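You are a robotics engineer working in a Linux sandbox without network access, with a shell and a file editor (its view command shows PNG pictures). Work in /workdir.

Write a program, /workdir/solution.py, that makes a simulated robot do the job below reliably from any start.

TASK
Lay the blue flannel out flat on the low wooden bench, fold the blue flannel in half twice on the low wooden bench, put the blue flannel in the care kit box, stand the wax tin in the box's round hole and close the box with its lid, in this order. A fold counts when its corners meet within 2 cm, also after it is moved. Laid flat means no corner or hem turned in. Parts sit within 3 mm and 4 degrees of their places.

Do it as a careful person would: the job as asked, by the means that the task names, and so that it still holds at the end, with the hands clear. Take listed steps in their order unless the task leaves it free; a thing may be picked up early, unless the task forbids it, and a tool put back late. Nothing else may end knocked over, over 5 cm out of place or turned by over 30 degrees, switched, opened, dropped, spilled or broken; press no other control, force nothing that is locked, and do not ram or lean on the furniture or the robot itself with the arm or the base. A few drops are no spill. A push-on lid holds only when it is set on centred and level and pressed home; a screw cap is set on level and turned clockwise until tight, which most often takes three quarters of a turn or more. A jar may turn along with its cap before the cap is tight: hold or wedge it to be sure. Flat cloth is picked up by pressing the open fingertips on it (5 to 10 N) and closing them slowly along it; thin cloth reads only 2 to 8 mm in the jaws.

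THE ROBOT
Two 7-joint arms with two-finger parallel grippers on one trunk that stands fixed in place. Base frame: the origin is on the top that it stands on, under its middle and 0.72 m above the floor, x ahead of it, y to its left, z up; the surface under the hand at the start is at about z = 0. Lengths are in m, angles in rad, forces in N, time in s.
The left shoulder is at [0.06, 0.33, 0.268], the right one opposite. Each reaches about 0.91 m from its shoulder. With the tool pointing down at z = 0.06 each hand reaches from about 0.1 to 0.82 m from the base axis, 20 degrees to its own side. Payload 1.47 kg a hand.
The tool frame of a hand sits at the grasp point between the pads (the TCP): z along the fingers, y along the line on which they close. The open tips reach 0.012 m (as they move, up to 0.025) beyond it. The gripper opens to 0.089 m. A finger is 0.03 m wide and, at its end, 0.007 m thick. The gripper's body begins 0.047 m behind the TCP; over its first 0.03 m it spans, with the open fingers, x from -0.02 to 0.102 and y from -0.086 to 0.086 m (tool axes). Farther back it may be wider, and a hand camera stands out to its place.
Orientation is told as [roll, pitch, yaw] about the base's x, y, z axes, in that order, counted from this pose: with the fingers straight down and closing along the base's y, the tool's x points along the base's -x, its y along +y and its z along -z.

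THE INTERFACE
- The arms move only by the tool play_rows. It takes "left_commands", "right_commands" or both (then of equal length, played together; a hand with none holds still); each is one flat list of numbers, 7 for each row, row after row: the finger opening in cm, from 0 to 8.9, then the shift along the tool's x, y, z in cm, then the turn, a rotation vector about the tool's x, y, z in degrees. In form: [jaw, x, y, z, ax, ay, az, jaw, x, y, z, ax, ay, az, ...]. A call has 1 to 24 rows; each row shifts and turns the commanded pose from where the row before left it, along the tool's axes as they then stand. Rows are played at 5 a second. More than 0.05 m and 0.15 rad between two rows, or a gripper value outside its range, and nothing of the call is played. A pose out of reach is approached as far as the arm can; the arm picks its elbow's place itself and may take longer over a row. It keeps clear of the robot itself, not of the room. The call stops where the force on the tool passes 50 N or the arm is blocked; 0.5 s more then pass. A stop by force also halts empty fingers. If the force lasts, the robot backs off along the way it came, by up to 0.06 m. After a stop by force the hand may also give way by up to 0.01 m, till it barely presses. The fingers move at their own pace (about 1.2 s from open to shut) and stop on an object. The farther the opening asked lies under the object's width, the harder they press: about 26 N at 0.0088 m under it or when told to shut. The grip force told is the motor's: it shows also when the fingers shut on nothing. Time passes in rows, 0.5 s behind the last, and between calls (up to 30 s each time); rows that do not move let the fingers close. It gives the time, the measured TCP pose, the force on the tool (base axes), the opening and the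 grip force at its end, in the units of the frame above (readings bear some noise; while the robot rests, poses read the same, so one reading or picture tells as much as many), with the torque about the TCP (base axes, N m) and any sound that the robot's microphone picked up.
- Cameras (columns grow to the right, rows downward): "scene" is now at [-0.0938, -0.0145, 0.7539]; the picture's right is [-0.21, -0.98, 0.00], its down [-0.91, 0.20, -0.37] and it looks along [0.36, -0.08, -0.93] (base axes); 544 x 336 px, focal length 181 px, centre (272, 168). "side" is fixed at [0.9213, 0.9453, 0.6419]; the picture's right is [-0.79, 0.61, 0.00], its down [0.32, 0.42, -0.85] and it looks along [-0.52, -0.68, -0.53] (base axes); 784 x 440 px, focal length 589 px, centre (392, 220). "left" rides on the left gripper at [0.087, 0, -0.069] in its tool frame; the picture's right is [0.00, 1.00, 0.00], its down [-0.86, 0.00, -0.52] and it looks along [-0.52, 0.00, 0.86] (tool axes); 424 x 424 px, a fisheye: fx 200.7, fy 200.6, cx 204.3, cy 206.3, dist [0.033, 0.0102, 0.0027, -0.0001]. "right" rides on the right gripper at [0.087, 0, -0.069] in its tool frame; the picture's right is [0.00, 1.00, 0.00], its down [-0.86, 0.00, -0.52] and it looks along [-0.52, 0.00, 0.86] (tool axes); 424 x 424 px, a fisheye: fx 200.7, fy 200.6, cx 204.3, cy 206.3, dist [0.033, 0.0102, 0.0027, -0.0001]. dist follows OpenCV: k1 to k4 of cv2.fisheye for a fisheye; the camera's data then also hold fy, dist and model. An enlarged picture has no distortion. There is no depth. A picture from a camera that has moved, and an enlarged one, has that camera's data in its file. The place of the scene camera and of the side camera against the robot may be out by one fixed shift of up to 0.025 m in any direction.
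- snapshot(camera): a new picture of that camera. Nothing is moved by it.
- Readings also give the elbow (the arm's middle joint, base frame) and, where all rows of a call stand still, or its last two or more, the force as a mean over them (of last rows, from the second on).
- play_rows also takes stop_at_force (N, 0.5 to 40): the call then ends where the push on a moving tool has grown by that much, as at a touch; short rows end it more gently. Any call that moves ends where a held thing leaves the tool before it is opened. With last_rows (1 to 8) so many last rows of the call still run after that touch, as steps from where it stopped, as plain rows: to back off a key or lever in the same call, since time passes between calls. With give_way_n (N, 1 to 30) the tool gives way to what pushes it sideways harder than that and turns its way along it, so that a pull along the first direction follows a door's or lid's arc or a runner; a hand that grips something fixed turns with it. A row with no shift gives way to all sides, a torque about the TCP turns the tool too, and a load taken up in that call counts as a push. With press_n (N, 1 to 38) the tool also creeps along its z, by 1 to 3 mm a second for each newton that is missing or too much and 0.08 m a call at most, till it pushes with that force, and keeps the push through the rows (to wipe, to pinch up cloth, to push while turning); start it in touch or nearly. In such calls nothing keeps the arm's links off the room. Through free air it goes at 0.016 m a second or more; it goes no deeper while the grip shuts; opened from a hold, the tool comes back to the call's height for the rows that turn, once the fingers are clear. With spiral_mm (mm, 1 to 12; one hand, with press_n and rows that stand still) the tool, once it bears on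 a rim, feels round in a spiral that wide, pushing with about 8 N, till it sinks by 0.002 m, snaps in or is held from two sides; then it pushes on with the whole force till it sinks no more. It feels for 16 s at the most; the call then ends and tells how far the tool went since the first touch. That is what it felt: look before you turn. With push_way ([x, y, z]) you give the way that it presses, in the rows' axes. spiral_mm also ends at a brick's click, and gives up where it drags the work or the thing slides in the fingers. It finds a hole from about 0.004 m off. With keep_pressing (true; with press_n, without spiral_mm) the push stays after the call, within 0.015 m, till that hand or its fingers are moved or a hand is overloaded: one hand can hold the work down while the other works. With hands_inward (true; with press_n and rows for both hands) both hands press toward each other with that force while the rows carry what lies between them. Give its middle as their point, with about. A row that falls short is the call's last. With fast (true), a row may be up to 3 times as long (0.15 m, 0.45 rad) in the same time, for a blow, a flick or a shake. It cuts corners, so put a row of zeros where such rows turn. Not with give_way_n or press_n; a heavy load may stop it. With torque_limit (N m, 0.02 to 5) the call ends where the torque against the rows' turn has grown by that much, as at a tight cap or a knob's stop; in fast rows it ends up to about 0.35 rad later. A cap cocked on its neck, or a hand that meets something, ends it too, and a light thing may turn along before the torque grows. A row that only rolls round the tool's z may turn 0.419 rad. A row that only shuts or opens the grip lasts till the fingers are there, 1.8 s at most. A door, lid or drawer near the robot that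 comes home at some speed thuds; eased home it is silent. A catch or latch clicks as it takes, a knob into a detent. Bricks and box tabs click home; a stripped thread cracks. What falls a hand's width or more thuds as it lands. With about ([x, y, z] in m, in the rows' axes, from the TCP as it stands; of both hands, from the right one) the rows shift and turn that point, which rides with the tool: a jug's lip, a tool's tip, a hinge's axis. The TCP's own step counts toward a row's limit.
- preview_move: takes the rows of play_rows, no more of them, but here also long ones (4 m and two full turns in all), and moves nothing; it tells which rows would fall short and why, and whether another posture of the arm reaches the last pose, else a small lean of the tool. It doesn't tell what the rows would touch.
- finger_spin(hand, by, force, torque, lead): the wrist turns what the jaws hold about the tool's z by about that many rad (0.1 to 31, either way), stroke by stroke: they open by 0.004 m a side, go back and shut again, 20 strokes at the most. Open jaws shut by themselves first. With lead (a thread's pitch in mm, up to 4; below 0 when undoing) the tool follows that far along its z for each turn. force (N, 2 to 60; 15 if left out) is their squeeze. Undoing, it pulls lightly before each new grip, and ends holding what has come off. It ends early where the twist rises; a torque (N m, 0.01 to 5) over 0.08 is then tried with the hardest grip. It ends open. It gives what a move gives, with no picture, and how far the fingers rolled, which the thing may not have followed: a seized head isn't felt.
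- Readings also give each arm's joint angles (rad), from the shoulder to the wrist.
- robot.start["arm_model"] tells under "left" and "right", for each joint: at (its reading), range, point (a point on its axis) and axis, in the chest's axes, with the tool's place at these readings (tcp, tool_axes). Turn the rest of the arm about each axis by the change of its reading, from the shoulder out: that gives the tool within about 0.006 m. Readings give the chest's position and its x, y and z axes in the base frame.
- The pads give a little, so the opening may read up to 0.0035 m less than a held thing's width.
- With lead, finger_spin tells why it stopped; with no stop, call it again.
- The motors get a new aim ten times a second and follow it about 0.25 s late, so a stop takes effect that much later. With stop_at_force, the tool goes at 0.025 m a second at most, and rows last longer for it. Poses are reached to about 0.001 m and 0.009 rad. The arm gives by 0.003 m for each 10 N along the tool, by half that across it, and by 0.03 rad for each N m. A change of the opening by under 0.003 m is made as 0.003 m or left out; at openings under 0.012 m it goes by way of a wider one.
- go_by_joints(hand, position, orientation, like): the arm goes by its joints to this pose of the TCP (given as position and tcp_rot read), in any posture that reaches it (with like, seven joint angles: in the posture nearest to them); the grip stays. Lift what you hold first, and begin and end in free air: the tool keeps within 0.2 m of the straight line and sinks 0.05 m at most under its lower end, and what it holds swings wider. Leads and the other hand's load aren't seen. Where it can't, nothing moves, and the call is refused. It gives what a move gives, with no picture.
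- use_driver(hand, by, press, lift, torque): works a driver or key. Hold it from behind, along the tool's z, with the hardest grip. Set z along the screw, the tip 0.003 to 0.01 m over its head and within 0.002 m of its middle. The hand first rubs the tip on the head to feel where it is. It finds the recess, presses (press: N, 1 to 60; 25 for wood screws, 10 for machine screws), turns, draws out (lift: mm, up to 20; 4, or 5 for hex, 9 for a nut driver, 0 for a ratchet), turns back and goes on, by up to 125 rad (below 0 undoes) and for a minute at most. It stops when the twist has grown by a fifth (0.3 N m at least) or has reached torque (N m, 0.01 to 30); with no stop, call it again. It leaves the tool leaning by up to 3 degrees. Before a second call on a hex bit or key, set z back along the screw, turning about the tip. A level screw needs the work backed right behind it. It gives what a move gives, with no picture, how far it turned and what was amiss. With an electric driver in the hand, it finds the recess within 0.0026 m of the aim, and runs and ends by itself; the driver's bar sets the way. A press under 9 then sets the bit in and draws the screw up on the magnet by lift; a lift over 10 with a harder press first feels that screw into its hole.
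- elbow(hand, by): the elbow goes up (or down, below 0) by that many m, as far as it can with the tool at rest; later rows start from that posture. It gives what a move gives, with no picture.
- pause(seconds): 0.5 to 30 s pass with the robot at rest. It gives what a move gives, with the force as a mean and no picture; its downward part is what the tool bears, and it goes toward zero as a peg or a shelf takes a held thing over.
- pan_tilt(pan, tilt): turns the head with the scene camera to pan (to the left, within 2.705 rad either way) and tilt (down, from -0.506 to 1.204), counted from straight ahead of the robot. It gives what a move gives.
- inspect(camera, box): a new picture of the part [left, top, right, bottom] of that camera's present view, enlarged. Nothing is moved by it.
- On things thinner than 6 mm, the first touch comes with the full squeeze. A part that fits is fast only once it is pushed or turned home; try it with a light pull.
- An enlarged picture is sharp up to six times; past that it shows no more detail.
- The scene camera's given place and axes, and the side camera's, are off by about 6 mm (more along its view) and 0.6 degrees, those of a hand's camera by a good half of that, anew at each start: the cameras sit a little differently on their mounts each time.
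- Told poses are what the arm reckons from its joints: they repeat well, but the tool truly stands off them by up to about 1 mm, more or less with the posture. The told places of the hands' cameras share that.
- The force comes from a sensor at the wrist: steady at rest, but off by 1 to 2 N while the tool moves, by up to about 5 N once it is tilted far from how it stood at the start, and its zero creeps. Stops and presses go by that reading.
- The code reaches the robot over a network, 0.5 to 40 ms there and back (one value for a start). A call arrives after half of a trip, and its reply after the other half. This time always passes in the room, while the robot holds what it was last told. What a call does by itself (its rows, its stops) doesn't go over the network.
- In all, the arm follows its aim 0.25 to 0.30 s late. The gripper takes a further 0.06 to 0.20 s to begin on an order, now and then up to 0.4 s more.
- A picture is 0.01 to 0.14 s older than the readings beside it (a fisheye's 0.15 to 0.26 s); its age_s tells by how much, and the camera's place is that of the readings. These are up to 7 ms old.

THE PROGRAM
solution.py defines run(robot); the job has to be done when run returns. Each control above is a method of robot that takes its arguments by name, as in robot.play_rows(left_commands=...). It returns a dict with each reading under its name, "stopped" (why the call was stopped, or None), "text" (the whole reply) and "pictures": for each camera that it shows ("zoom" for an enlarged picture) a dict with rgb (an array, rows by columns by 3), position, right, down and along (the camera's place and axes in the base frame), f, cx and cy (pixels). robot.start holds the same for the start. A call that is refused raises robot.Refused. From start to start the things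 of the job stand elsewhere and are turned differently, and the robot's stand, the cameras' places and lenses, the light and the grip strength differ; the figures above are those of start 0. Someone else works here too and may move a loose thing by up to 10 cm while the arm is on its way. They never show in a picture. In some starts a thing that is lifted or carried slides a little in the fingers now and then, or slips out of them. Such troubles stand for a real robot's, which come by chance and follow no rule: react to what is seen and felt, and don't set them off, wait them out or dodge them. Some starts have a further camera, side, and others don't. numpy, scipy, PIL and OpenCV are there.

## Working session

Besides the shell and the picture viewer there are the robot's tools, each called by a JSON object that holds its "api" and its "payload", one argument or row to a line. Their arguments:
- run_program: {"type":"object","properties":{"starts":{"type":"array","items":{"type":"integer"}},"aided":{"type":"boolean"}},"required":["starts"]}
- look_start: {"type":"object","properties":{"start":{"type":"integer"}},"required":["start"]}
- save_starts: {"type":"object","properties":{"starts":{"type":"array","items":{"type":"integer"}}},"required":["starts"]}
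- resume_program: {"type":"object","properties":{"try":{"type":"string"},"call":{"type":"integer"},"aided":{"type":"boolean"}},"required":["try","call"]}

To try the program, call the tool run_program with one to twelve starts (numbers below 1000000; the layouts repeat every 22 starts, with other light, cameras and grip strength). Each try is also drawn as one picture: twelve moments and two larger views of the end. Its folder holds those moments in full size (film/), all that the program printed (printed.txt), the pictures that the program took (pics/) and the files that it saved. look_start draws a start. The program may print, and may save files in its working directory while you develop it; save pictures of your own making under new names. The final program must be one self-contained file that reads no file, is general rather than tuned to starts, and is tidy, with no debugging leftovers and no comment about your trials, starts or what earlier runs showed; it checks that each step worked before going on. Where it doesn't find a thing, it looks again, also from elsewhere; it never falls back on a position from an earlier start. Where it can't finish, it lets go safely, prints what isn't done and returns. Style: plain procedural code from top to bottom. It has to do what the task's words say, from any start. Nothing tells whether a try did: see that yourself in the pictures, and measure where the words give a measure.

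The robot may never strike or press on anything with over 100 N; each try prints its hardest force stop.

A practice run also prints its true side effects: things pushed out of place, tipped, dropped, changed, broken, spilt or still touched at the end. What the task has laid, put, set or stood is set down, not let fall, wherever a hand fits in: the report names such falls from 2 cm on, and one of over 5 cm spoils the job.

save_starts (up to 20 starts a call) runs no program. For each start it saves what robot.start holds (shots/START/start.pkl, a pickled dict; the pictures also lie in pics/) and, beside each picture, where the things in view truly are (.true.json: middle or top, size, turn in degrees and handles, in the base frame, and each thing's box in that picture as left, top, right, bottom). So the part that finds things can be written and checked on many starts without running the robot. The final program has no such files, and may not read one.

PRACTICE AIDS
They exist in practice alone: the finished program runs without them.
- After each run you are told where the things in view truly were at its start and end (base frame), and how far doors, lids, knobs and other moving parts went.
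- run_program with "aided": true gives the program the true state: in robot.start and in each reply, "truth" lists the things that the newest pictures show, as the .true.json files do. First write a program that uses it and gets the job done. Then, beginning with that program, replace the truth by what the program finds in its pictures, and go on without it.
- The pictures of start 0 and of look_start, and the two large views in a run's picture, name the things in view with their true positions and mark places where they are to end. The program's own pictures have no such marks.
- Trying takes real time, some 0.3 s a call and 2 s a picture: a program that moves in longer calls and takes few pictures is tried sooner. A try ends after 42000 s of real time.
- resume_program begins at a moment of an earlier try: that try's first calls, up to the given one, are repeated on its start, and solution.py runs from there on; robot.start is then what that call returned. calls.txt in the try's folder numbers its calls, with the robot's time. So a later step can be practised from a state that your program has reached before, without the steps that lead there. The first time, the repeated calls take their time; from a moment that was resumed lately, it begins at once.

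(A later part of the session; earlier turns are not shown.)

```bash
cd /workdir; sed -n 268,432p src/clothact.py
```

```text
    spy("taut", np.r_[plan["line"] + 0.3 * back, 0.15], 0.32)
    must(move({hand: [leaned(hand, changed(paths[hand][5], xy=plan["line"] + back * behind + sign * along * half, z=z))
                      for behind, z in plan.get("descent", ((0.22, 0.237), (0.03, 0.022), (0, 0.007)))] for hand, sign in zip(HANDS, (1, -1))}, step=0.03))
    let_go(HANDS)
    AT["flannel"], AT["hem"], AT["creases"] = plan["centre"], -back, []


def spread(view, misses, teased):
    """Takes the flannel by two neighbouring corners and lays it out; tells what came of it. Where one slips, the other is kept."""
    first, corners, plan, look_again = first_corner(view, misses)
    pleated = {hand: corner for hand, corner in corners.items() if "doubt" in corner and min(corner["runs"]) < (52, 32, 0)[min(teased, 2)]}
    if pleated and view["area"] < 0.9 * SIDE**2:
        tease(pleated)
        return "teased"
    path = plan["paths"][first]
    corner, near = dict(corners[first], grip=path[0]), corners[other(first)]["point"]
    if not take_corner(first, corner, misses):
        return "missed"
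    misses = 0
    must(move({first: [changed(p, z=0.012 + 0.018 * look_again, jaw=0) for p in path[:2]] + [path[1]]}, step=0.025))
    for _ in range(4):
        if look_again:
            corners, plan = second_corner(first, carried_corner(corner, measured(first)), near, misses)
        hand, look_again, corner = other(first), True, dict(corner, side=corners[first]["side"])
        corners = {first: corner, hand: dict(corners[hand], grip=plan["paths"][hand][2])}
        near = corners[hand]["point"]
        if not take_corner(hand, corners[hand], misses):
            misses += 1
            continue
        try:
            lay_out(plan)
            return "spread"
        except Trouble:
            STAT.append("slip")
            if holds("left") == holds("right"):
                raise
        first = "left" if holds("left") else "right"
        corner = corners[first]
        move({other(first): leaned(other(first), changed(measured(other(first)), z=max(measured(other(first))[2], 0.12), jaw=0.04))})
        travel({})
        end = dragged(first, carried_corner(corner, measured(first)), hanging_anchor(first))
        end[3] = within_turn(first, end[:2], end[3])
        trail(first, end)
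        near = end[:2] + 0.26 * unit(hanging_anchor(first) - end[:2])
    raise Trouble("the flannel would not spread")


def peel_plan(view, out):
    """Two places on the flannel along the side that faces out, and the hands' paths from there to the work place; or None."""
    depth, corner = cv2.distanceTransform(view["mask"], cv2.DIST_L2, 3), view["points"][0, 0, :2]
    spots = view["points"][depth > 14][::3, :2]
    for ahead in (-0.016, 0.016):
        spots = spots[map_coordinates(depth, ((spots + ahead * out - corner) / 0.001).T, order=0) > 14]
    if not len(spots):
        return None
    ends = np.array([spots[(spots @ (out + 0.7 * sign * left_of(out))).argmax()] for sign in (1, -1)])
    half = np.linalg.norm(ends[0] - ends[1]) / 2
    ends, half = ends + np.clip(half - 0.06, 0, 0.015) * np.outer((-1, 1), unit(ends[0] - ends[1])), half - np.clip(half - 0.06, 0, 0.015)
    ends = max(ends, ends[::-1], key=lambda ends: pair_room(*ends))
    across = unit(ends[0] - ends[1])
    trailing = -np.sign(left_of(across) @ out)
    centre, along = work_place(trailing)
    back, turn, paths = trailing * left_of(along), wrap(angle_of(along) - angle_of(across)), {}
    line, lean = centre - back * (SIDE / 2 - 0.03), np.clip(8 * (0.072 - half), 0, 0.25)
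    for hand, end, sign in zip(HANDS, ends, (1, -1)):
        grip = leaned(hand, pose(end, 0.005, angle_of(-sign * across), 0.03, lean * sign * across))
        top, down = (leaned(hand, pose(line + behind * back + half * sign * along, z, grip[3] + turn, 0, lean * sign * along)) for behind, z in ((0.36, 0.34), (0, 0.01)))
        paths[hand] = [changed(grip, z=0.1), grip, grip, leaned(hand, changed(grip, z=0.16, jaw=0)), top, down]
    if not 0.045 < half < 0.135 or min(min(finger_room(path[1]) - 0.002, reach_room(hand, path[1][:2], 0.04)) for hand, path in paths.items()) < 0:
        return None
    paths = best_turns(paths)
    return paths and {"paths": paths, "centre": centre, "along": along, "back": back, "line": line, "halves": np.arange(half - 0.002, 0.137, 0.006),
                      "descent": ((0.24, 0.27), (0.01, 0.04), (-0.008, 0.025), (0, 0.007))}


def peel(view):
    """Lifts the flannel by two places of its top layer, so that its folds fall open, and lays it out. It is taken at the
    side opposite its last crease, else at its longest. Tells whether the hands had room to."""
    sides = np.roll(frame_of(view), -1, 0) - frame_of(view)
    outs = np.array([-left_of(unit(side)) for side in sides])
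    for k in np.argsort(outs @ AT["creases"][-1] if AT.get("creases") else -np.linalg.norm(sides, axis=1)):
        plan = peel_plan(view, outs[k])
        if plan:
            STAT.append("peel%.0f/%.0f" % (np.degrees(angle_of(outs[k])), 2000 * plan["halves"][0] + 4))
            travel({hand: path[0] for hand, path in plan["paths"].items()})
            for hand, path in plan["paths"].items():
                skim(hand, path[1])
            AT["creases"] = []
            lay_out(plan)
            return True
    return False


def drag_out(view):
    """Lifts the flannel with the left hand, wherever there is room to take it, and lays it down in a line."""
    depth = cv2.distanceTransform(view["mask"], cv2.DIST_L2, 3)
    spots = view["points"][depth > min(28, 0.7 * depth.max())][::7, :2]
    gaps = np.array([point_gaps(spots, thing) for thing in things()])
    gaps[0] = np.abs(gaps[0] + WALL / 2)
    room = np.minimum(gaps.min(0) - 0.035, 0.75 - np.linalg.norm(spots - SHOULDER["left"], axis=1))
    free_corner = view["centre"] - 0.04 * sum(AT.pop("creases", []))
    spot = spots[(np.linalg.norm(spots - view["centre"], axis=1) + 5 * (spots - view["centre"]) @ (free_corner - view["centre"]) + 10 * np.minimum(room, 0)).argmax()]
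    grip = best_turn("left", leaned("left", pose(spot, 0.01, angle_of(np.subtract(*frame_of(view)[:2])), 0.035)))
    travel({"left": changed(grip, z=0.1)})
    skim("left", grip)
    must(move({"left": leaned("left", changed(grip, z=0.2, jaw=0))}, step=0.03))
    anchor = hanging_anchor("left")
    end = drag_end("left", anchor, anchor)
    yaw = within_turn("left", end, grip[3])
    must(move({"left": leaned("left", pose((anchor + end) / 2, 0.41, yaw, 0))}, rest=4))
    trail("left", pose(end, 0.008, yaw, 0))
    let_go(["left"])


def stroke(paths, press):
    """Glides shut fingertips over the flannel, which lays over what stands up, then presses and draws them on. Tells
    whether they had room to."""
    paths = all(paths.values()) and (best_turns(paths) if len(paths) > 1 else {hand: best_turn(hand, path) for hand, path in paths.items()})
    if not paths:
        return False
    travel({hand: leaned(hand, changed(path[0], z=0.08)) for hand, path in paths.items()})
    come_down({hand: path[0] for hand, path in paths.items()})
    must(move({hand: path[1] for hand, path in paths.items()}, step=0.008))
    rows = max(7, int(np.linalg.norm([path[2] - path[1] for path in paths.values()], axis=1).max() / 0.007))
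    play({hand: [path[1]] * 3 + list(np.linspace(path[1], path[2], rows)) for hand, path in paths.items()}, press_n=press)
    must(move({hand: [changed(measured(hand), z=0.04), leaned(hand, changed(measured(hand), z=0.1, jaw=0.04))] for hand in paths}))
    return True


def free_stretch(hand, start, way, length, lead=0, height=0.007):
    """Where a stroke comes down to a height, lead millimetres along its way, and the ends of as much of it as there is
    room for; or None."""
    stops = [leaned(hand, pose(start + 0.001 * k * way, 0.005, angle_of(way) + np.pi / 2, 0)) for k in range(min(lead, 0), round(1000 * length) + 1)]
    stops = stops[:np.cumprod([finger_room(p) > 0.002 and reach_room(hand, p[:2], 0.06) > 0 for p in stops]).sum()]
    return stops and [changed(stops[:max(lead, 0) + 1][-1], z=height), stops[:max(-lead, 0) + 1][-1], stops[-1]]


def smooth(view, done):
    """Strokes the two corners of a hem outward; done holds the ways that the stroked hems faced. First comes the hem that
    the hands held, which stands up in a ridge and is pushed over inward before it is drawn out, then the shortest hem,
    then the opposite one."""
    corners, kind = corners_of(view), len(done) % 3
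    lengths, outward = side_lengths(corners), np.array([-left_of(unit(side)) for side in np.roll(corners, -1, 0) - corners])
    for k in np.argsort(lengths if kind == 1 else outward @ (done[-1] if kind else -AT.get("hem", outward[0]))):
        ends, paths = max(corners[[[k, (k + 1) % 4], [(k + 1) % 4, k]]], key=lambda ends: pair_room(*ends)), {}
        for hand, (end, far) in zip(HANDS, (ends, ends[::-1])):
            diagonal, apart = unit(end - corners.mean(0)), unit(end - far)
            if kind:
                paths[hand] = free_stretch(hand, end - 0.012 * diagonal, unit(diagonal + 0.75 * apart), 0.028 + 0.6 * (SIDE - lengths[k]), -30)
            else:
                paths[hand] = free_stretch(hand, end - 0.016 * apart - 0.001 * (V["lead"] + 3) * outward[k], unit(outward[k] + 0.2 * apart),
                                           0.001 * V["lead"] + 0.012 + SIDE - min(lengths[k - 1], lengths[k - 3]), V["lead"], 0.017)
        if stroke(paths, 4):
            STAT.append("hem%d %.0f " % (kind, 1000 * lengths[k]) + "/".join("%s%s:%.0f" % (h[0], corner_name(e), 1000 * np.linalg.norm(paths[h][2][:2] - paths[h][1][:2])) for h, e in zip(HANDS, ends)))
            return done.append(outward[k])
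    raise Trouble("no hem can be stroked")


def skew(view):
    """By how much the diagonal from the first corner is longer than the other."""
    corners = corners_of(view)
    return np.linalg.norm(corners[0] - corners[2]) - np.linalg.norm(corners[1] - corners[3])


def diagonal_turn(view):
```

```bash
cd /workdir; cat src/head.py src/motion.py src/plan.py
```

```text
from itertools import combinations, permutations, product

import cv2
import numpy as np
from scipy.ndimage import gaussian_filter1d, map_coordinates, maximum_filter1d
from scipy.optimize import least_squares
from scipy.spatial.transform import Rotation as Rot

HALF_PX = 0.5
HANDS = ("left", "right")
SHOULDER = {"left": np.array([0.06, 0.33]), "right": np.array([0.06, -0.33])}
FINGERS_DOWN = np.diag([-1.0, 1.0, -1.0])
TIP = 0.025                      # the shut fingertips lie this far beyond the TCP
OPEN = 0.089
SIDE = 0.295                     # of the square flannel
ABSENT = 9.0                     # the height, in a plan, of a hand that is not there yet

ROBOT = {}                       # the robot and its newest readings
JAW = {"left": OPEN, "right": OPEN}
AT = {}                          # where the things were last seen


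class Trouble(Exception):
    """A step that could not be finished."""

# ---------------------------------------------------------------- moving
# A pose is [x, y, z, yaw, lean x, lean y, opening]: the place of the shut fingertips, the unwrapped turn about the
# vertical, a lean as a level rotation vector, and the finger opening.

STILL = np.array([0.003, 0.003, 0.003, 0.02, 0.02, 0.02])


def call(name, **arguments):
    try:
        reply = getattr(ROBOT["robot"], name)(**arguments)
    except ROBOT["robot"].Refused as refusal:
        raise Trouble("refused: %s" % refusal)
    ROBOT.update(reply)
    note_call(name)
    return reply


def other(hand):
    return HANDS[hand == "left"]


def heading(angle):
    return np.stack([np.cos(angle), np.sin(angle)], -1)


def angle_of(v):
    return np.arctan2(v[..., 1], v[..., 0])


def wrap(angle, period=2 * np.pi):
    return (angle + period / 2) % period - period / 2


def left_of(v):
    return np.stack([-v[..., 1], v[..., 0]], -1)


def pose(xy, z, yaw, jaw, toward=(0.0, 0.0)):
    """toward: the level direction that the wrist leans to, as long as the lean in rad."""
    xy, toward = np.asarray(xy, float), np.asarray(toward)
    return np.stack(np.broadcast_arrays(xy[..., 0], xy[..., 1], z, yaw, -toward[..., 1], toward[..., 0], jaw), -1)


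def toward_of(p):
    return -left_of(p[..., 4:6])


def tool_axes(p):
    return (Rot.from_rotvec([p[4], p[5], 0]) * Rot.from_euler("z", p[3])).as_matrix() @ FINGERS_DOWN


def pose_of(tip, axes, about, jaw):
    """The pose of fingertips with these tool axes, its yaw within half a turn of about."""
    lean = np.cross([0, 0, 1.0], -axes[:, 2])
    lean = unit(lean) * np.arctan2(np.linalg.norm(lean), -axes[2, 2])
    upright = Rot.from_rotvec(-lean).as_matrix() @ axes @ FINGERS_DOWN
    return np.r_[tip, about + wrap(angle_of(upright[:2, 0]) - about), lean[:2], jaw]


def measured(hand):
    axes = Rot.from_euler("xyz", ROBOT[hand + "_tcp_rot"]).as_matrix() @ FINGERS_DOWN
    tip = np.array(ROBOT[hand + "_position"]) + TIP * axes[:, 2]
    wrist = ROBOT[hand + "_joint angles"][6] * (1 if hand == "left" else -1)
    return pose_of(tip, axes, angle_of(tip[:2] - SHOULDER[hand]) - np.pi + wrist, JAW[hand])


def width(hand):
    return ROBOT[hand + "_grip_width"]


def holds(hand):
    return JAW[hand] == 0 and width(hand) > 0.0008


def must(stopped):
    if stopped:
        raise Trouble(stopped)


def changed(p, xy=None, z=None, yaw=None, jaw=None, toward=None):
    return pose(p[:2] if xy is None else xy, p[2] if z is None else z, p[3] if yaw is None else yaw,
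                p[6] if jaw is None else jaw, toward_of(p) if toward is None else toward)


def play(tracks, **options):
    """Plays rows of poses, one list for each hand that moves."""
    rows = {}
    for hand, track in tracks.items():
        track = [measured(hand)] + list(track)
        axes = [tool_axes(p) for p in track]
        tcp = [p[:3] - TIP * a[:, 2] for p, a in zip(track, axes)]
        rows[hand] = [[np.clip(track[k + 1][6], 0, OPEN) * 100, *(axes[k].T @ (tcp[k + 1] - tcp[k]) * 100),
                       *Rot.from_matrix(axes[k].T @ axes[k + 1]).as_rotvec(degrees=True)] for k in range(len(track) - 1)]
    for first in range(0, len(rows[hand]), 24):
        part = {hand: np.round(r[first:first + 24], 4) for hand, r in rows.items()}
        reply = call("play_rows", **{hand + "_commands": r.ravel().tolist() for hand, r in part.items()}, **options)
        JAW.update({hand: r[-1, 0] / 100 for hand, r in part.items()})
        if reply["stopped"]:
            log("stopped", reply["stopped"])
            return reply["stopped"]
    for hand, track in tracks.items():
        if np.linalg.norm((measured(hand) - track[-1])[:3]) > 0.012 and "press_n" not in options:
            log("fell short", hand, track[-1], reply["text"])
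            return "the %s hand fell short" % hand
    return None


def move(paths, step=0.04, turn=0.13, jaw_step=1.0, rest=0, **options):
    """Moves one hand or both through the given poses in straight lines; tells why it was stopped, if it was."""
    paths = {hand: np.vstack([measured(hand), path]) for hand, path in paths.items()}
    tracks = {hand: [] for hand in paths}
    steps = np.broadcast_to(step, len(next(iter(paths.values()))) - 1)
    for k, length in enumerate(steps):
        count = 1
        for path in paths.values():
            d = path[k + 1] - path[k]
            count = max(count, np.linalg.norm(d[:3]) / length, np.linalg.norm(d[3:6]) / turn, abs(d[6]) / jaw_step)
        count = int(np.ceil(count - 1e-6))
        for hand, path in paths.items():
            tracks[hand] += list(np.linspace(path[k], path[k + 1], count + 1)[1:])
    return play({hand: track + track[-1:] * rest for hand, track in tracks.items()}, **options)


def segment_gap(a, b, c, d):
    """Distance between the segments ab and cd; below zero where they cross."""
    def to_segment(p, s, t):
        along = np.clip(((p - s) * (t - s)).sum(-1) / (((t - s) ** 2).sum(-1) + 1e-12), 0, 1)
        return np.linalg.norm(p - s - along[..., None] * (t - s), axis=-1)
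    gap = np.minimum(np.minimum(to_segment(a, c, d), to_segment(b, c, d)), np.minimum(to_segment(c, a, b), to_segment(d, a, b)))
    crossing = (cross(b - a, c - a) * cross(b - a, d - a) < 0) & (cross(d - c, a - c) * cross(d - c, b - c) < 0)
    return np.where(crossing, -gap, gap)


def reach_room(hand, xy, leaning=0.0):
    """How far inside its working range a hand is at this place: upright, or reaching that much farther by leaning."""
    out = np.linalg.norm(xy - SHOULDER[hand], axis=-1)
    return np.min([0.71 + leaning - out, out - 0.25, np.linalg.norm(xy - SHOULDER[other(hand)], axis=-1) - 0.19, np.linalg.norm(xy, axis=-1) - 0.16], 0)


def pair_room(left, right):
    apart = segment_gap(SHOULDER["left"], left, SHOULDER["right"], right) - 0.10
    return np.minimum(np.minimum(reach_room("left", left), reach_room("right", right)), apart)


def hand_balls(hand, p):
    """Balls that enclose a hand and its forearm: centres and radii."""
    linkage = 0.025 + p[6] / 2
    local = np.array([[0, 0, -0.015, 0.02], [0, linkage, -0.06, 0.02], [0, -linkage, -0.06, 0.02], [0, 0.02, -0.1, 0.04],
                      [0, -0.02, -0.1, 0.04], [0, 0.02, -0.14, 0.04], [0, -0.02, -0.14, 0.04], [0, 0, -0.2, 0.047], [0, 0, -0.26, 0.05],
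                      [0.094, 0, -0.11, 0.025], [0.06, 0, -0.135, 0.015], [-0.036, 0, -0.125, 0.023]])
    centres = p[:3] + local[:, :3] @ tool_axes(p).T
    back = np.r_[SHOULDER[hand], 0.55] - centres[8]
    forearm = centres[8] + np.outer([0.076, 0.15, 0.22, 0.29], unit(back))
    return np.vstack([centres, forearm]), np.r_[local[:, 3], [0.058] * 4]


def hands_gap(left, right):
    (a, ra), (b, rb) = hand_balls("left", left), hand_balls("right", right)
    return (np.linalg.norm(a[:, None] - b[None], axis=-1) - ra[:, None] - rb[None]).min()


def way_gap(left, right):
    """The least gap between the hands along two paths that are followed together."""
    return min(hands_gap(a, b) for k in range(len(left) - 1)
               for a, b in zip(np.linspace(left[k], left[k + 1], 9), np.linspace(right[k], right[k + 1], 9)))


def wrist_turn(hand, p):
    """About how far the last joint is turned from its middle in a pose."""
    out = p[..., :2] - SHOULDER[hand]
    return p[..., 3] - angle_of(out) + np.pi - 1.6 * cross(out, toward_of(p)) / np.linalg.norm(out, axis=-1)


def wrist_room(hand, path):
    """How far the wrist stays from the ends of its turn along a path."""
    return 3.05 - np.abs(wrist_turn(hand, np.asarray(path))).max()


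def leaned(hand, p):
    """The pose with the wrist leaned toward the shoulder as far as the reach asks."""
    out = p[:2] - SHOULDER[hand]
    short = np.linalg.norm(out) - (0.056 + np.sqrt(0.649**2 - (p[2] + 0.004) ** 2))
    return p if short <= 0 else changed(p, toward=-unit(out) * min(short / 0.24, 0.6))


def within_reach(hand, p):
    wrist = p[:3] - 0.325 * tool_axes(p)[:, 2]
    return np.hypot(np.linalg.norm(wrist[:2] - SHOULDER[hand]) - 0.076, wrist[2] - 0.321) < 0.645


def turned(path, by):
    return np.asarray(path) + [0, 0, 0, by, 0, 0, 0]


def best_turn(hand, path, period=np.pi):
    """The path with the hand turned by whole periods so that the wrist has room and least to turn."""
    now = measured(hand)[3]
    choices = [turned(path, k * period) for k in range(-8, 9)]
    return min(choices, key=lambda c: abs(np.atleast_2d(c)[0, 3] - now) - 30 * min(wrist_room(hand, c) - 0.4, 0))


def best_turns(paths):
    """As best_turn for two hands, which also have to keep clear of each other; None where they can't. A hand that holds
    something stays turned as it is."""
    choices = {hand: [c for c in (turned(paths[hand], k * np.pi) for k in ([0] if holds(hand) else range(-5, 6))) if wrist_room(hand, c) > 0.1]
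               for hand in HANDS}
    best, least = None, np.inf
    for left, right in product(choices["left"], choices["right"]):
        gap = way_gap(left, right)
        cost = -300 * min(gap - 0.025, 0) + sum(abs(c[0, 3] - measured(hand)[3]) - 20 * min(wrist_room(hand, c) - 0.4, 0)
                                                for hand, c in zip(HANDS, (left, right)))
        if gap > 0.004 and cost < least:
            best, least = {"left": left, "right": right}, cost
    return best


def within_turn(hand, xy, yaw):
    toward = angle_of(xy - SHOULDER[hand])
    return np.clip(yaw, toward - 5.6, toward - 0.65)


def parked(hand):
    xy, now = SHOULDER[hand] + 0.33 * heading(-0.6 if hand == "right" else 0.45), measured(hand)
    return pose(xy, 0.2, within_turn(hand, xy, now[3]), now[6])


def arc(hand, start, end):
    """About the poses that a hand passes when its joints turn evenly from one pose to the other."""
    path, out = np.linspace(start, end, 12), np.array([start[:2], end[:2]]) - SHOULDER[hand]
    path[:, :2] = SHOULDER[hand] + np.linspace(*np.linalg.norm(out, axis=1), 12)[:, None] * heading(np.linspace(*angle_of(out), 12))
    return path


def go(hand, p):
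    """Brings a hand to a pose by its joints, with the elbow above the line from the shoulder to the hand."""
    if (np.abs(p - measured(hand))[:6] < STILL).all() and abs(ROBOT[hand + "_joint angles"][2]) < 0.2:
        return
    axes, out, sign = tool_axes(p), angle_of(p[:2] - SHOULDER[hand]), -1 if hand == "left" else 1
    try:
        stopped = call("go_by_joints", hand=hand, position=(p[:3] - TIP * axes[:, 2]).tolist(),
                       orientation=Rot.from_matrix(axes @ FINGERS_DOWN).as_euler("xyz").tolist(),
                       like=[sign * out, 0.1, 0, 2.1, 0, 0.9, sign * (out - p[3] - np.pi)])["stopped"]
    except Trouble as refusal:
        log("refused", hand, p, refusal)
        STAT.append("refused")
        stopped = move({hand: arc(hand, measured(hand), changed(p, jaw=JAW[hand]))[1:]})
    if stopped:
        raise Trouble("the %s hand was stopped on its way: %s" % (hand, stopped))


def route_gap(route):
    """The least gap between the hands when they go to these poses one after the other."""
    at, least = {hand: measured(hand) for hand in HANDS}, np.inf
    for hand, goal in route:
        for at[hand] in arc(hand, at[hand], goal)[1:]:
            least = min(least, hands_gap(at["left"], at["right"]))
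    return least


def travel(goals):
    """Brings hands to new poses, well above the bench and clear of each other. An empty hand that has no goal steps aside."""
    goals = {**{hand: parked(hand) for hand in HANDS if not holds(hand)}, **goals}
    legs, aside = list(goals.items()), [(hand, parked(hand)) for hand in goals]
    routes = [before + after for before in ([], aside[:1], aside[1:], aside, aside[::-1]) for after in (legs, legs[::-1])]
    now = {hand: measured(hand) for hand in HANDS}
    last = hands_gap(*({**now, **goals}[hand] for hand in HANDS))
    route = max(routes, key=lambda route: min(route_gap(route), 0.03, last - 0.002))
    if route_gap(route) < min(0.0, hands_gap(now["left"], now["right"]) - 0.002):
        raise Trouble("the hands would meet")
    for hand, goal in route:
        go(hand, goal)


def picture(camera, box=None):
    reply = call("snapshot", camera=camera) if box is None else call("inspect", camera=camera, box=[int(v) for v in box])
    pic = dict(reply["pictures"][camera if box is None else "zoom"], camera=camera)
    note_picture(pic)
    return pic


def enlarged(pic, points):
    """A new, enlarged picture of the part of a camera's present view that holds these points."""
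    uv = project(pic, points)
    size = np.clip(np.ptp(uv, axis=0).max(), 72, 420)
    corner = np.clip((uv.min(0) + uv.max(0) - size) / 2, 0, 423 - size)
    return picture(pic["camera"], [*corner, *(corner.astype(int) + int(size))])


def look_pose(hand, xy, height, yaw, ahead=None, aside=0.0):
    """The pose that holds the hand's camera at this height with the place that far ahead of it and to its left, or as near
    to that as the robot's own body allows."""
    ahead = 0.13 * height if ahead is None else ahead
    xy = xy + (0.087 - ahead) * heading(yaw) - aside * left_of(heading(yaw))
    for post, least in ((np.zeros(2), 0.17), (SHOULDER[other(hand)], 0.23), (SHOULDER[hand], 0.25)):
        xy = post + unit(xy - post) * max(np.linalg.norm(xy - post), least)
    return leaned(hand, pose(xy, height - 0.094, within_turn(hand, xy, yaw), OPEN))


def look_from(hand, p):
    travel({hand: p})
    play({hand: [changed(measured(hand), jaw=OPEN)]})
    return picture(hand)


def look_down(xy, height, yaw=None, **offsets):
    """A picture from the left hand above a place."""
    xy = np.asarray(xy, float)[:2]
    yaw = within_turn("left", xy, measured("left")[3] if yaw is None else yaw)
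    return look_from("left", look_pose("left", xy, height, yaw, **offsets))

# ---------------------------------------------------------------- where to work

def rectangle(centre, yaw, size):
    """Corners, counter-clockwise."""
    a, b = heading(yaw) * size[0] / 2, left_of(heading(yaw)) * size[1] / 2
    return np.asarray(centre)[..., None, :2] + np.stack([a + b, b - a, -a - b, a - b], -2)


def outside(shape, other):
    """How far the points of other lie beyond the best-parting edge of a convex, counter-clockwise shape."""
    edges = np.roll(shape, -1, -2) - shape
    edges = edges / np.linalg.norm(edges, axis=-1, keepdims=True)
    return cross(other[..., None, :, :] - shape[..., :, None, :], edges[..., :, None, :]).min(-1).max(-1)


def inside(shape, other):
    """How far all points of other lie within a convex, counter-clockwise shape."""
    edges = np.roll(shape, -1, 0) - shape
    return (cross(edges[:, None], other[..., None, :, :] - shape[:, None]) / np.linalg.norm(edges, axis=1)[:, None]).min((-2, -1))


def shapes_gap(a, b):
    return np.maximum(outside(a, b), outside(b, a))


def footprint(name):
    return rectangle(AT[name], AT[name][2], BOX)


def things():
    """The outlines of all that stands on the bench but the flannel."""
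    return [footprint("box"), footprint("lid"), rectangle(AT["tin"], 0, (2 * TIN_RADIUS,) * 2), rectangle((0, 0), 0, (0.18, 0.12)),
            *(rectangle(SHOULDER[hand], 0, (0.13, 0.13)) for hand in HANDS)]


def clearance(shapes):
    """How far convex shapes stay from the things on the bench, and inside the part of it that those things mark out."""
    bench = cv2.convexHull(np.vstack(things()).astype(np.float32))[:, 0].astype(float)
    return np.min([0.02 + inside(bench, shapes)] + [shapes_gap(shapes, thing) for thing in things()], 0)


def finger_room(p):
    """The gap between the fingers of a hand that stands on the bench and the things on it."""
    return min(shapes_gap(rectangle(p, p[3], (0.03, p[6] + 0.02)), thing) for thing in things())


def point_gaps(points, shape):
    """How far each point lies outside a convex, counter-clockwise shape."""
    return outside(shape, points[..., None, :])


def places(yaws):
    """A grid of places in front of the robot, each with all these directions."""
    x, y, yaw = (g.ravel() for g in np.meshgrid(np.arange(0.24, 0.56, 0.01), np.arange(-0.3, 0.31, 0.01), yaws))
    return np.stack([x, y], 1), heading(yaw)


def work_place(trailing):
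    """Where to lay the flannel: its middle and the direction from the right hand to the left. trailing is +1 where the
    flannel is to lie to the left of that direction, else -1."""
    centre, along = places(np.radians(np.arange(0, 181, 7.5)))
    across = along * SIDE / 2
    ahead = left_of(across)
    front, rear = (1.3, 1.0) if trailing > 0 else (1.0, 1.3)
    room = clearance(centre[:, None] + np.stack([across + front * ahead, front * ahead - across, -across - rear * ahead, across - rear * ahead], 1))
    back = trailing * ahead
    arms = np.min([pair_room(centre + 0.9 * across + k * back, centre - 0.9 * across + k * back) for k in (1.5, -0.9)], 0)
    for hand, sign in zip(HANDS, (1, -1)):
        arms = np.minimum(arms, 0.665 - np.linalg.norm(centre + 0.9 * sign * across + 1.5 * back - SHOULDER[hand], axis=1))
    best = (np.minimum(room, arms + 0.015) + 0.1 * np.minimum(arms, 0.05) + 0.1 * np.minimum(room, 0.05)).argmax()
    log("work place", centre[best], along[best], "room", room[best], "arms", arms[best])
    return centre[best], along[best]


def drag_end(hand, anchor, start):
    """Where a hand can drag the flannel to, away from the anchor, so that it trails over free bench within the other hand's reach."""
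    way = heading(np.radians(np.arange(0, 360, 5)))
    end, tail, side = anchor + 0.37 * way, anchor + 0.1 * way, 0.07 * left_of(way)
    room = clearance(np.stack([end + side, tail + side, tail - side, end - side], 1))
    arms = pair_room(end, tail) if hand == "left" else pair_room(tail, end)
    best = (np.minimum(np.minimum(room, arms), 0.03) - 0.05 * np.linalg.norm(end - start, axis=1)).argmax()
    log("drag end", hand, anchor, end[best], room[best], arms[best])
    return end[best]


def spun(vectors, turn):
    vectors = np.asarray(vectors)
    return vectors[..., :1] * heading(turn) + vectors[..., 1:] * left_of(heading(turn))


def arm_room(paths, period):
    """The room for both arms and wrists along paths, given by stop and by choice. The hands may be turned by whole periods."""
    rooms = [pair_room(*(paths[hand][..., :2] + 0.3 * toward_of(paths[hand]) for hand in HANDS)).min(0)]
    for hand, path in paths.items():
        turns = wrist_turn(hand, path)
        rooms.append(0.12 * (2.85 - np.ptp(turns, axis=0) / 2 - np.abs(wrap((turns.max(0) + turns.min(0)) / 2, period))))
    return np.min(rooms, 0)


def side_by_side(ends, across):
    """The grips for the second fold, at the two long edges of the doubled flannel. The hands turn their cameras away from
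    each other and lean outward, so that the pads' outer corners bear on the edges."""
    return {hand: pose(ends[hand] - 0.017 * sign * across, 0.012, angle_of(-sign * across), 0.045, 0.25 * sign * across) for hand, sign in zip(HANDS, (1, -1))}


def second_room(middle, across):
    """The room for the grips of the second fold; across leads from the right hand to the left."""
    grips = side_by_side({"left": middle + SIDE / 4 * across, "right": middle - SIDE / 4 * across}, across)
    return arm_room({hand: grip[None] for hand, grip in grips.items()}, 2 * np.pi)


def before_second(middle, way):
    """How well a first fold that lies here suits the second."""
    return np.minimum(np.maximum(second_room(middle, way), second_room(middle, -way)), 0.025)


def way_into_box():
    """The middle of the felt, and the way to it over the box's near wall."""
    forward = heading(AT["box"][2])
    return AT["box"][:2] - 0.035 * left_of(forward), forward * np.sign(forward @ AT["box"][:2])


def before_box(middle, way):
    """How well a second fold that lies here suits being drawn into the box by its crease."""
    felt, forward = way_into_box()
    return 0.15 * np.minimum(((felt - 0.17 * forward - middle) * way).sum(-1), 0.08) + 0.015 * way @ forward


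def crease_ahead(grips):
    """How far ahead of the middle of a fold the fingertips lay it down: the gathered ridge lies down beyond them."""
    return SIDE / 4 + 0.0145 - grips["left"][6] / 2


def landing_place(grips, landing, outlook):
    """Where to lay a fold down: its middle, the way from there to its crease, and how far the hands turn meanwhile."""
    pivot, across = (grips["left"][:2] + grips["right"][:2]) / 2, grips["left"][:2] - grips["right"][:2]
    turns = angle_of(across) + np.radians(np.arange(-67.5, 68, 7.5))
    middle, way = places(np.r_[turns - np.pi / 2, turns + np.pi / 2])
    turn, length = wrap(angle_of(left_of(way)) - angle_of(across), np.pi), np.linalg.norm(across) + 0.03
    paths = {hand: np.array([np.broadcast_to(grip, (len(turn), 7))] + [
        pose(middle + (crease_ahead(grips) - behind) * way + spun(grip[:2] - pivot, turn), z, grip[3] + turn, 0, spun(toward_of(grip), turn) + tip * way)
        for behind, z, tip in (landing[0], (-0.03, 0.01, landing[-1][2]))]) for hand, grip in grips.items()}
    rooms = np.array([clearance(rectangle(middle - 0.01 * way, angle_of(way), (0.2, length))),
                      shapes_gap(rectangle(middle + 0.1 * way, angle_of(way), (0.14, length)), footprint("box")),
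                      arm_room(paths, 2 * np.pi if length < 0.2 else np.pi)])
    best = (2 * np.minimum(rooms.min(0), 0.02) + 0.1 * np.minimum(rooms, 0.06).sum(0) + outlook(middle, way, turn) - 0.003 * np.abs(turn)).argmax()
    log("landing", middle[best], "way %.0f turn %.0f" % (np.degrees(angle_of(way[best])), np.degrees(turn[best])), rooms[:, best], outlook(middle[best], way[best], turn[best]).round(3))
    return middle[best], way[best], turn[best]
```

```bash
cd /workdir; sed -n 236,272p src/clothact.py; cat src/clothvis.py
```

```text
def trail(hand, end):
    """Lays what hangs from one hand out in a line, from above the anchor to the end."""
    must(move({hand: [leaned(hand, changed(end, xy=hanging_anchor(hand), z=0.3)), end]}, step=0.035))
    AT["flannel"] = (hanging_anchor(hand) + end[:2]) / 2


def hanging_anchor(hand):
    return work_place(-1)[0] + np.array([0.04, -0.17] if hand == "left" else [0.0, 0.19])


def pull_taut(plan):
    """Moves the raised hands apart till the hem between them pulls; returns half their distance."""
    tops, along = {hand: path[4] for hand, path in plan["paths"].items()}, plan["along"]
    middle, pulls = (tops["left"][:2] + tops["right"][:2]) / 2, []
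    for half in plan["halves"]:
        must(move({hand: leaned(hand, changed(tops[hand], xy=middle + sign * along * half)) for hand, sign in zip(HANDS, (1, -1))}))
        pulls.append((np.array(ROBOT["right_wrist_force"]) - ROBOT["left_wrist_force"])[:2] @ along / 2)
        if pulls[-1] > min(pulls[0], 0.3) + 0.6:
            break
    log("span", 2 * half, np.round(pulls, 2))
    STAT.append("span%.0f" % (2000 * half))
    return half - 0.002 * (pulls[-1] > 2)


def lay_out(plan):
    """Lifts the flannel by the two corners held and lays it down, its lower hem grazing the bench so that it trails."""
    paths, along, back = plan["paths"], plan["along"], plan["back"]
    must(move({hand: path[3] for hand, path in paths.items()}, step=0.025))
    if not all(map(holds, HANDS)):
        raise Trouble("a corner slipped out of the fingers")
    half = pull_taut(plan)
    spy("taut", np.r_[plan["line"] + 0.3 * back, 0.15], 0.32)
    must(move({hand: [leaned(hand, changed(paths[hand][5], xy=plan["line"] + back * behind + sign * along * half, z=z))
                      for behind, z in plan.get("descent", ((0.22, 0.237), (0.03, 0.022), (0, 0.007)))] for hand, sign in zip(HANDS, (1, -1))}, step=0.03))
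    let_go(HANDS)
    AT["flannel"], AT["hem"], AT["creases"] = plan["centre"], -back, []

# ---------------------------------------------------------------- seeing the flannel

def tints(image):
    """Logarithms of green to red and of blue to green: colour, whatever the brightness."""
    image = cv2.GaussianBlur(image, (0, 0), 0.8) + 3
    return np.log(image[..., 1] / image[..., 0]), np.log(image[..., 2] / image[..., 1])


def cloth_mask(image, valid, least_blue):
    """The flannel in a top view: the bluish patch that holds the most plain blue."""
    green, blue = tints(image)
    core = valid & (blue > 0.03) & (green + blue > 0.15) & (image[..., 2] > 25)
    loose = (valid & (blue > least_blue) & (green + blue > -0.12)).astype(np.uint8)
    count, labels = cv2.connectedComponents(cv2.morphologyEx(loose, cv2.MORPH_OPEN, np.ones((2, 2))) & loose, connectivity=4)
    votes = np.bincount(labels[core], minlength=count)
    votes[0] = 0
    if votes.max() < 300:
        return np.zeros_like(loose)
    mask = cv2.dilate((labels == votes.argmax()).astype(np.uint8), np.ones((3, 3))) & loose
    outlines = cv2.findContours(mask, cv2.RETR_EXTERNAL, cv2.CHAIN_APPROX_NONE)[0]
    return cv2.drawContours(np.zeros_like(mask), [max(outlines, key=cv2.contourArea)], -1, 1, cv2.FILLED)


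def outline_of(mask, points):
    """The outline of a mask in the base frame, counter-clockwise, a point every millimetre."""
    cells = max(cv2.findContours(mask, cv2.RETR_EXTERNAL, cv2.CHAIN_APPROX_NONE)[0], key=len)[:, 0]
    line = gaussian_filter1d(points[cells[:, 1], cells[:, 0], :2], 1.0, axis=0, mode="wrap")
    if cross(line, np.roll(line, -1, 0)).sum() < 0:
        line = line[::-1]
    line = np.vstack([line, line[:1]])
    run = np.r_[0, np.cumsum(np.linalg.norm(np.diff(line, axis=0), axis=1))]
    at = np.arange(0, run[-1], 0.001)
    return np.stack([np.interp(at, run, line[:, 0]), np.interp(at, run, line[:, 1])], 1)


def cross(a, b):
    return a[..., 0] * b[..., 1] - a[..., 1] * b[..., 0]


def unit(v):
    return np.asarray(v, float) / (np.linalg.norm(v) + 1e-12)


def fit_line(points):
    """Middle, direction (from the first point to the last) and scatter of a run of points."""
    middle = points.mean(0)
    _, spread, axes = np.linalg.svd(points - middle, full_matrices=False)
    return middle, axes[0] * np.sign(axes[0] @ (points[-1] - points[0])), spread[1] / np.sqrt(len(points))


def meet(p, d, q, e):
    return p + d * cross(q - p, e) / (cross(d, e) + 1e-12)


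def cloth_view(pic, centre, half=0.3, z=0.002):
    """What one picture shows of the flannel, or None."""
    image, valid, points = top_view(pic, centre, half, z)
    least_blue = -0.13
    if "box" in AT:
        least_blue = np.where(point_gaps(points[..., :2], footprint("box")) < 0.004, 0.06, least_blue)
    mask = cloth_mask(image, valid, least_blue)
    if mask.sum() < 3000:
        return None
    outline = outline_of(mask, points)
    cells = np.round((outline - points[0, 0, :2]) / 0.001).astype(int).clip(0, len(mask) - 1)
    rim = cv2.erode(valid.astype(np.uint8), np.ones((7, 7)), borderValue=0)[cells[:, 0], cells[:, 1]] == 0
    return {"pic": pic, "eye": frame(pic)[0], "mask": mask, "points": points, "outline": outline, "rim": rim,
            "whole": not rim.any(), "area": mask.sum() * 1e-6, "centre": points[mask > 0][:, :2].mean(0)}


def straight_run(line, k, way):
    """The outline as it leaves its point k one way: a place on it, its direction, and for how many millimetres it is straight."""
    middle, direction, _ = fit_line(line[(k + way * np.arange(3, 17)) % len(line)])
    for length in range(20, 64, 4):
        longer = fit_line(line[(k + way * np.arange(3, length + 1)) % len(line)])
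        if longer[2] > 0.0006 + 4e-6 * length:
            return middle, direction, length - 4
        if length <= 32:
            middle, direction, _ = longer
    return middle, direction, 60


def tips_of(view):
    """The pointed places of the outline, each with the two hems that leave it, counter-clockwise first."""
    line = view["outline"]
    back, ahead = line - np.roll(line, 9, 0), np.roll(line, -9, 0) - line
    turn = np.arctan2(cross(back, ahead), (back * ahead).sum(1))
    tips = []
    for k in np.flatnonzero((turn > 0.65) & (turn == maximum_filter1d(turn, 17, mode="wrap")) & ~view["rim"]):
        (p, d, run_d), (q, e, run_e) = straight_run(line, k, 1), straight_run(line, k, -1)
        point, angle = meet(p, d, q, e), np.degrees(np.arccos(np.clip(d @ e, -1, 1)))
        blunt = np.linalg.norm(point - line[k])
        doubt = max(angle - 95, 0) / 25 + 600 * min(blunt, 0.01) - min(run_d, run_e) / 60
        tips.append({"point": point if blunt < 0.008 else line[k], "hems": np.array([d, e]), "runs": (run_d, run_e), "doubt": doubt, "eye": view["eye"]})
    return tips


def crossing(eyes, points):
    """Where the rays from these eyes through these points of the bench meet, and by how much they miss each other."""
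    ways = np.c_[points, np.full(len(points), 0.002)] - eyes
    ways /= np.linalg.norm(ways, axis=1)[:, None]
    across = np.eye(3) - ways[:, :, None] * ways[:, None]
    point = np.linalg.solve(across.sum(0) + np.diag([0, 0, 1e-4]), np.einsum("kij,kj->i", across, eyes))
    return point, np.linalg.norm(np.einsum("kij,kj->ki", across, point - eyes), axis=1).max()


def likely_corners(views):
    """The tips that several views show, the least doubtful first: a true corner lies on the bench, square and with straight
    hems, and the end of a fold doesn't."""
    groups = []
    for tip in sorted((tip for view in views for tip in tips_of(view)), key=lambda tip: tip["doubt"]):
        for group in groups:
            if (np.linalg.norm(group[0]["point"] - tip["point"]) < 0.014 and unit(group[0]["hems"].sum(0)) @ unit(tip["hems"].sum(0)) > 0.7
                    and not any(np.allclose(known["eye"], tip["eye"]) for known in group)):
                group.append(tip)
                break
        else:
            groups.append([tip])
    corners = []
    for group in (group for group in groups if len(group) > 1):
        every = {key: np.array([tip[key] for tip in group]) for key in group[0]}
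        point, miss = crossing(every["eye"], every["point"])
        doubt = np.median(every["doubt"]) + 250 * np.clip(point[2], 0.002, 0.014) + 500 * miss + len(views) - len(group) - 1
        corners.append({"point": point[:2], "hems": np.array([unit(hem) for hem in np.median(every["hems"], 0)]),
                        "runs": np.median(every["runs"], 0), "doubt": doubt})
    return sorted(corners, key=lambda corner: corner["doubt"])


def neighbours(corners, outline):
    """Pairs of corners that one hem may join, the likeliest first; each corner's side tells which of its hems that is."""
    line = gaussian_filter1d(outline, 4.0, axis=0, mode="wrap")
    at = [np.linalg.norm(line - corner["point"], axis=1).argmin() for corner in corners]
    pairs = []
    for (a, start), (b, end) in permutations(zip(corners, at), 2):
        count, chord = (end - start) % len(line), b["point"] - a["point"]
        path = np.vstack([a["point"], np.roll(line, -start, 0)[:count + 1], b["point"]])
        length, apart = np.linalg.norm(np.diff(path, axis=0), axis=1).sum(), np.linalg.norm(chord)
        straight = ramp(apart, 0.22, 0.27) * ramp(np.abs(cross(unit(chord), path - a["point"])).max(), 0.035, 0.015)
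        passed = sum(max(3.5 - corner["doubt"], 0) for corner, k in zip(corners, at) if 15 < (k - start) % len(line) < count - 15)
        misfit = max(length - 0.305, 0) * 60 + max(0.22 - length, 0) * 30 + max(apart - 0.3, 0) * 200
        pairs.append((a["doubt"] + b["doubt"] + misfit + passed - 3 * straight, dict(a, side=0), dict(b, side=1)))
    return sorted(pairs, key=lambda pair: pair[0])


def frame_of(view):
    """The corners of the smallest rectangle round the outline, counter-clockwise."""
    rough = cv2.boxPoints(cv2.minAreaRect((view["outline"] * 1000).astype(np.float32))).astype(float) / 1000
    return rough if cross(rough[1] - rough[0], rough[2] - rough[1]) > 0 else rough[::-1]


def corners_of(view):
    """The four tips of a flannel that lies squarely, counter-clockwise."""
    line, rough, corners = view["outline"], frame_of(view), []
    for k in range(4):
        way = unit(unit(rough[k] - rough[k - 1]) + unit(rough[k] - rough[k - 3]))
        far = line @ way
        tip = line[far > far.max() - 0.002].mean(0)
        corners.append(tip + way * (far.max() + 0.0013 - tip @ way))
    return np.array(corners)


def bluntness(view):
    """How far the outline stays, at its worst corner, from where the two edges next to that corner would meet."""
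    line, rough, gaps = view["outline"], frame_of(view), []
    for k in range(4):
        ways = [unit(rough[k - 3] - rough[k]), unit(rough[k - 1] - rough[k])]
        edges = []
        for way, inward in (ways, ways[::-1]):
            along, inside = (line - rough[k]) @ way, (line - rough[k]) @ inward
            near = (along > 0.018) & (along < 0.07) & (inside < np.minimum(0.8 * along, 0.035))
            edges += fit_line(line[near])[:2] if near.sum() > 15 else (rough[k], way)
        gaps.append(np.linalg.norm(line - meet(*edges), axis=1).min())
    return max(gaps)


def side_lengths(corners):
    return np.linalg.norm(np.roll(corners, -1, 0) - corners, axis=1)


def squarely(view):
    """Whether the outline has four corners and not much besides."""
    return bluntness(view) < 0.012 and inside(corners_of(view), view["outline"]) > -0.032


def folds_shown(view, lenient=False):
    """How many neat folds the outline tells of: 0 where the flannel lies flat, None where it is neither flat nor neatly folded."""
    sides, share, gap = np.sort(side_lengths(corners_of(view))), view["area"] / SIDE**2, bluntness(view)
    short, long = np.sort(side_lengths(frame_of(view))[:2])
    log("shape", "share %.3f" % share, sides, "rect %.3f %.3f gap %.4f" % (short, long, gap))
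    if share > 0.965 and sides[0] > 0.286 - 0.004 * lenient and gap < 0.008 + 0.004 * lenient:
        return 0
    if 0.47 < share and short < 0.157 and 0.29 < sides[2] and long < 0.31 and gap < 0.01:
        return 1
    if 0.235 < share and long < 0.161 and gap < 0.016:
        return 2
    return None
```

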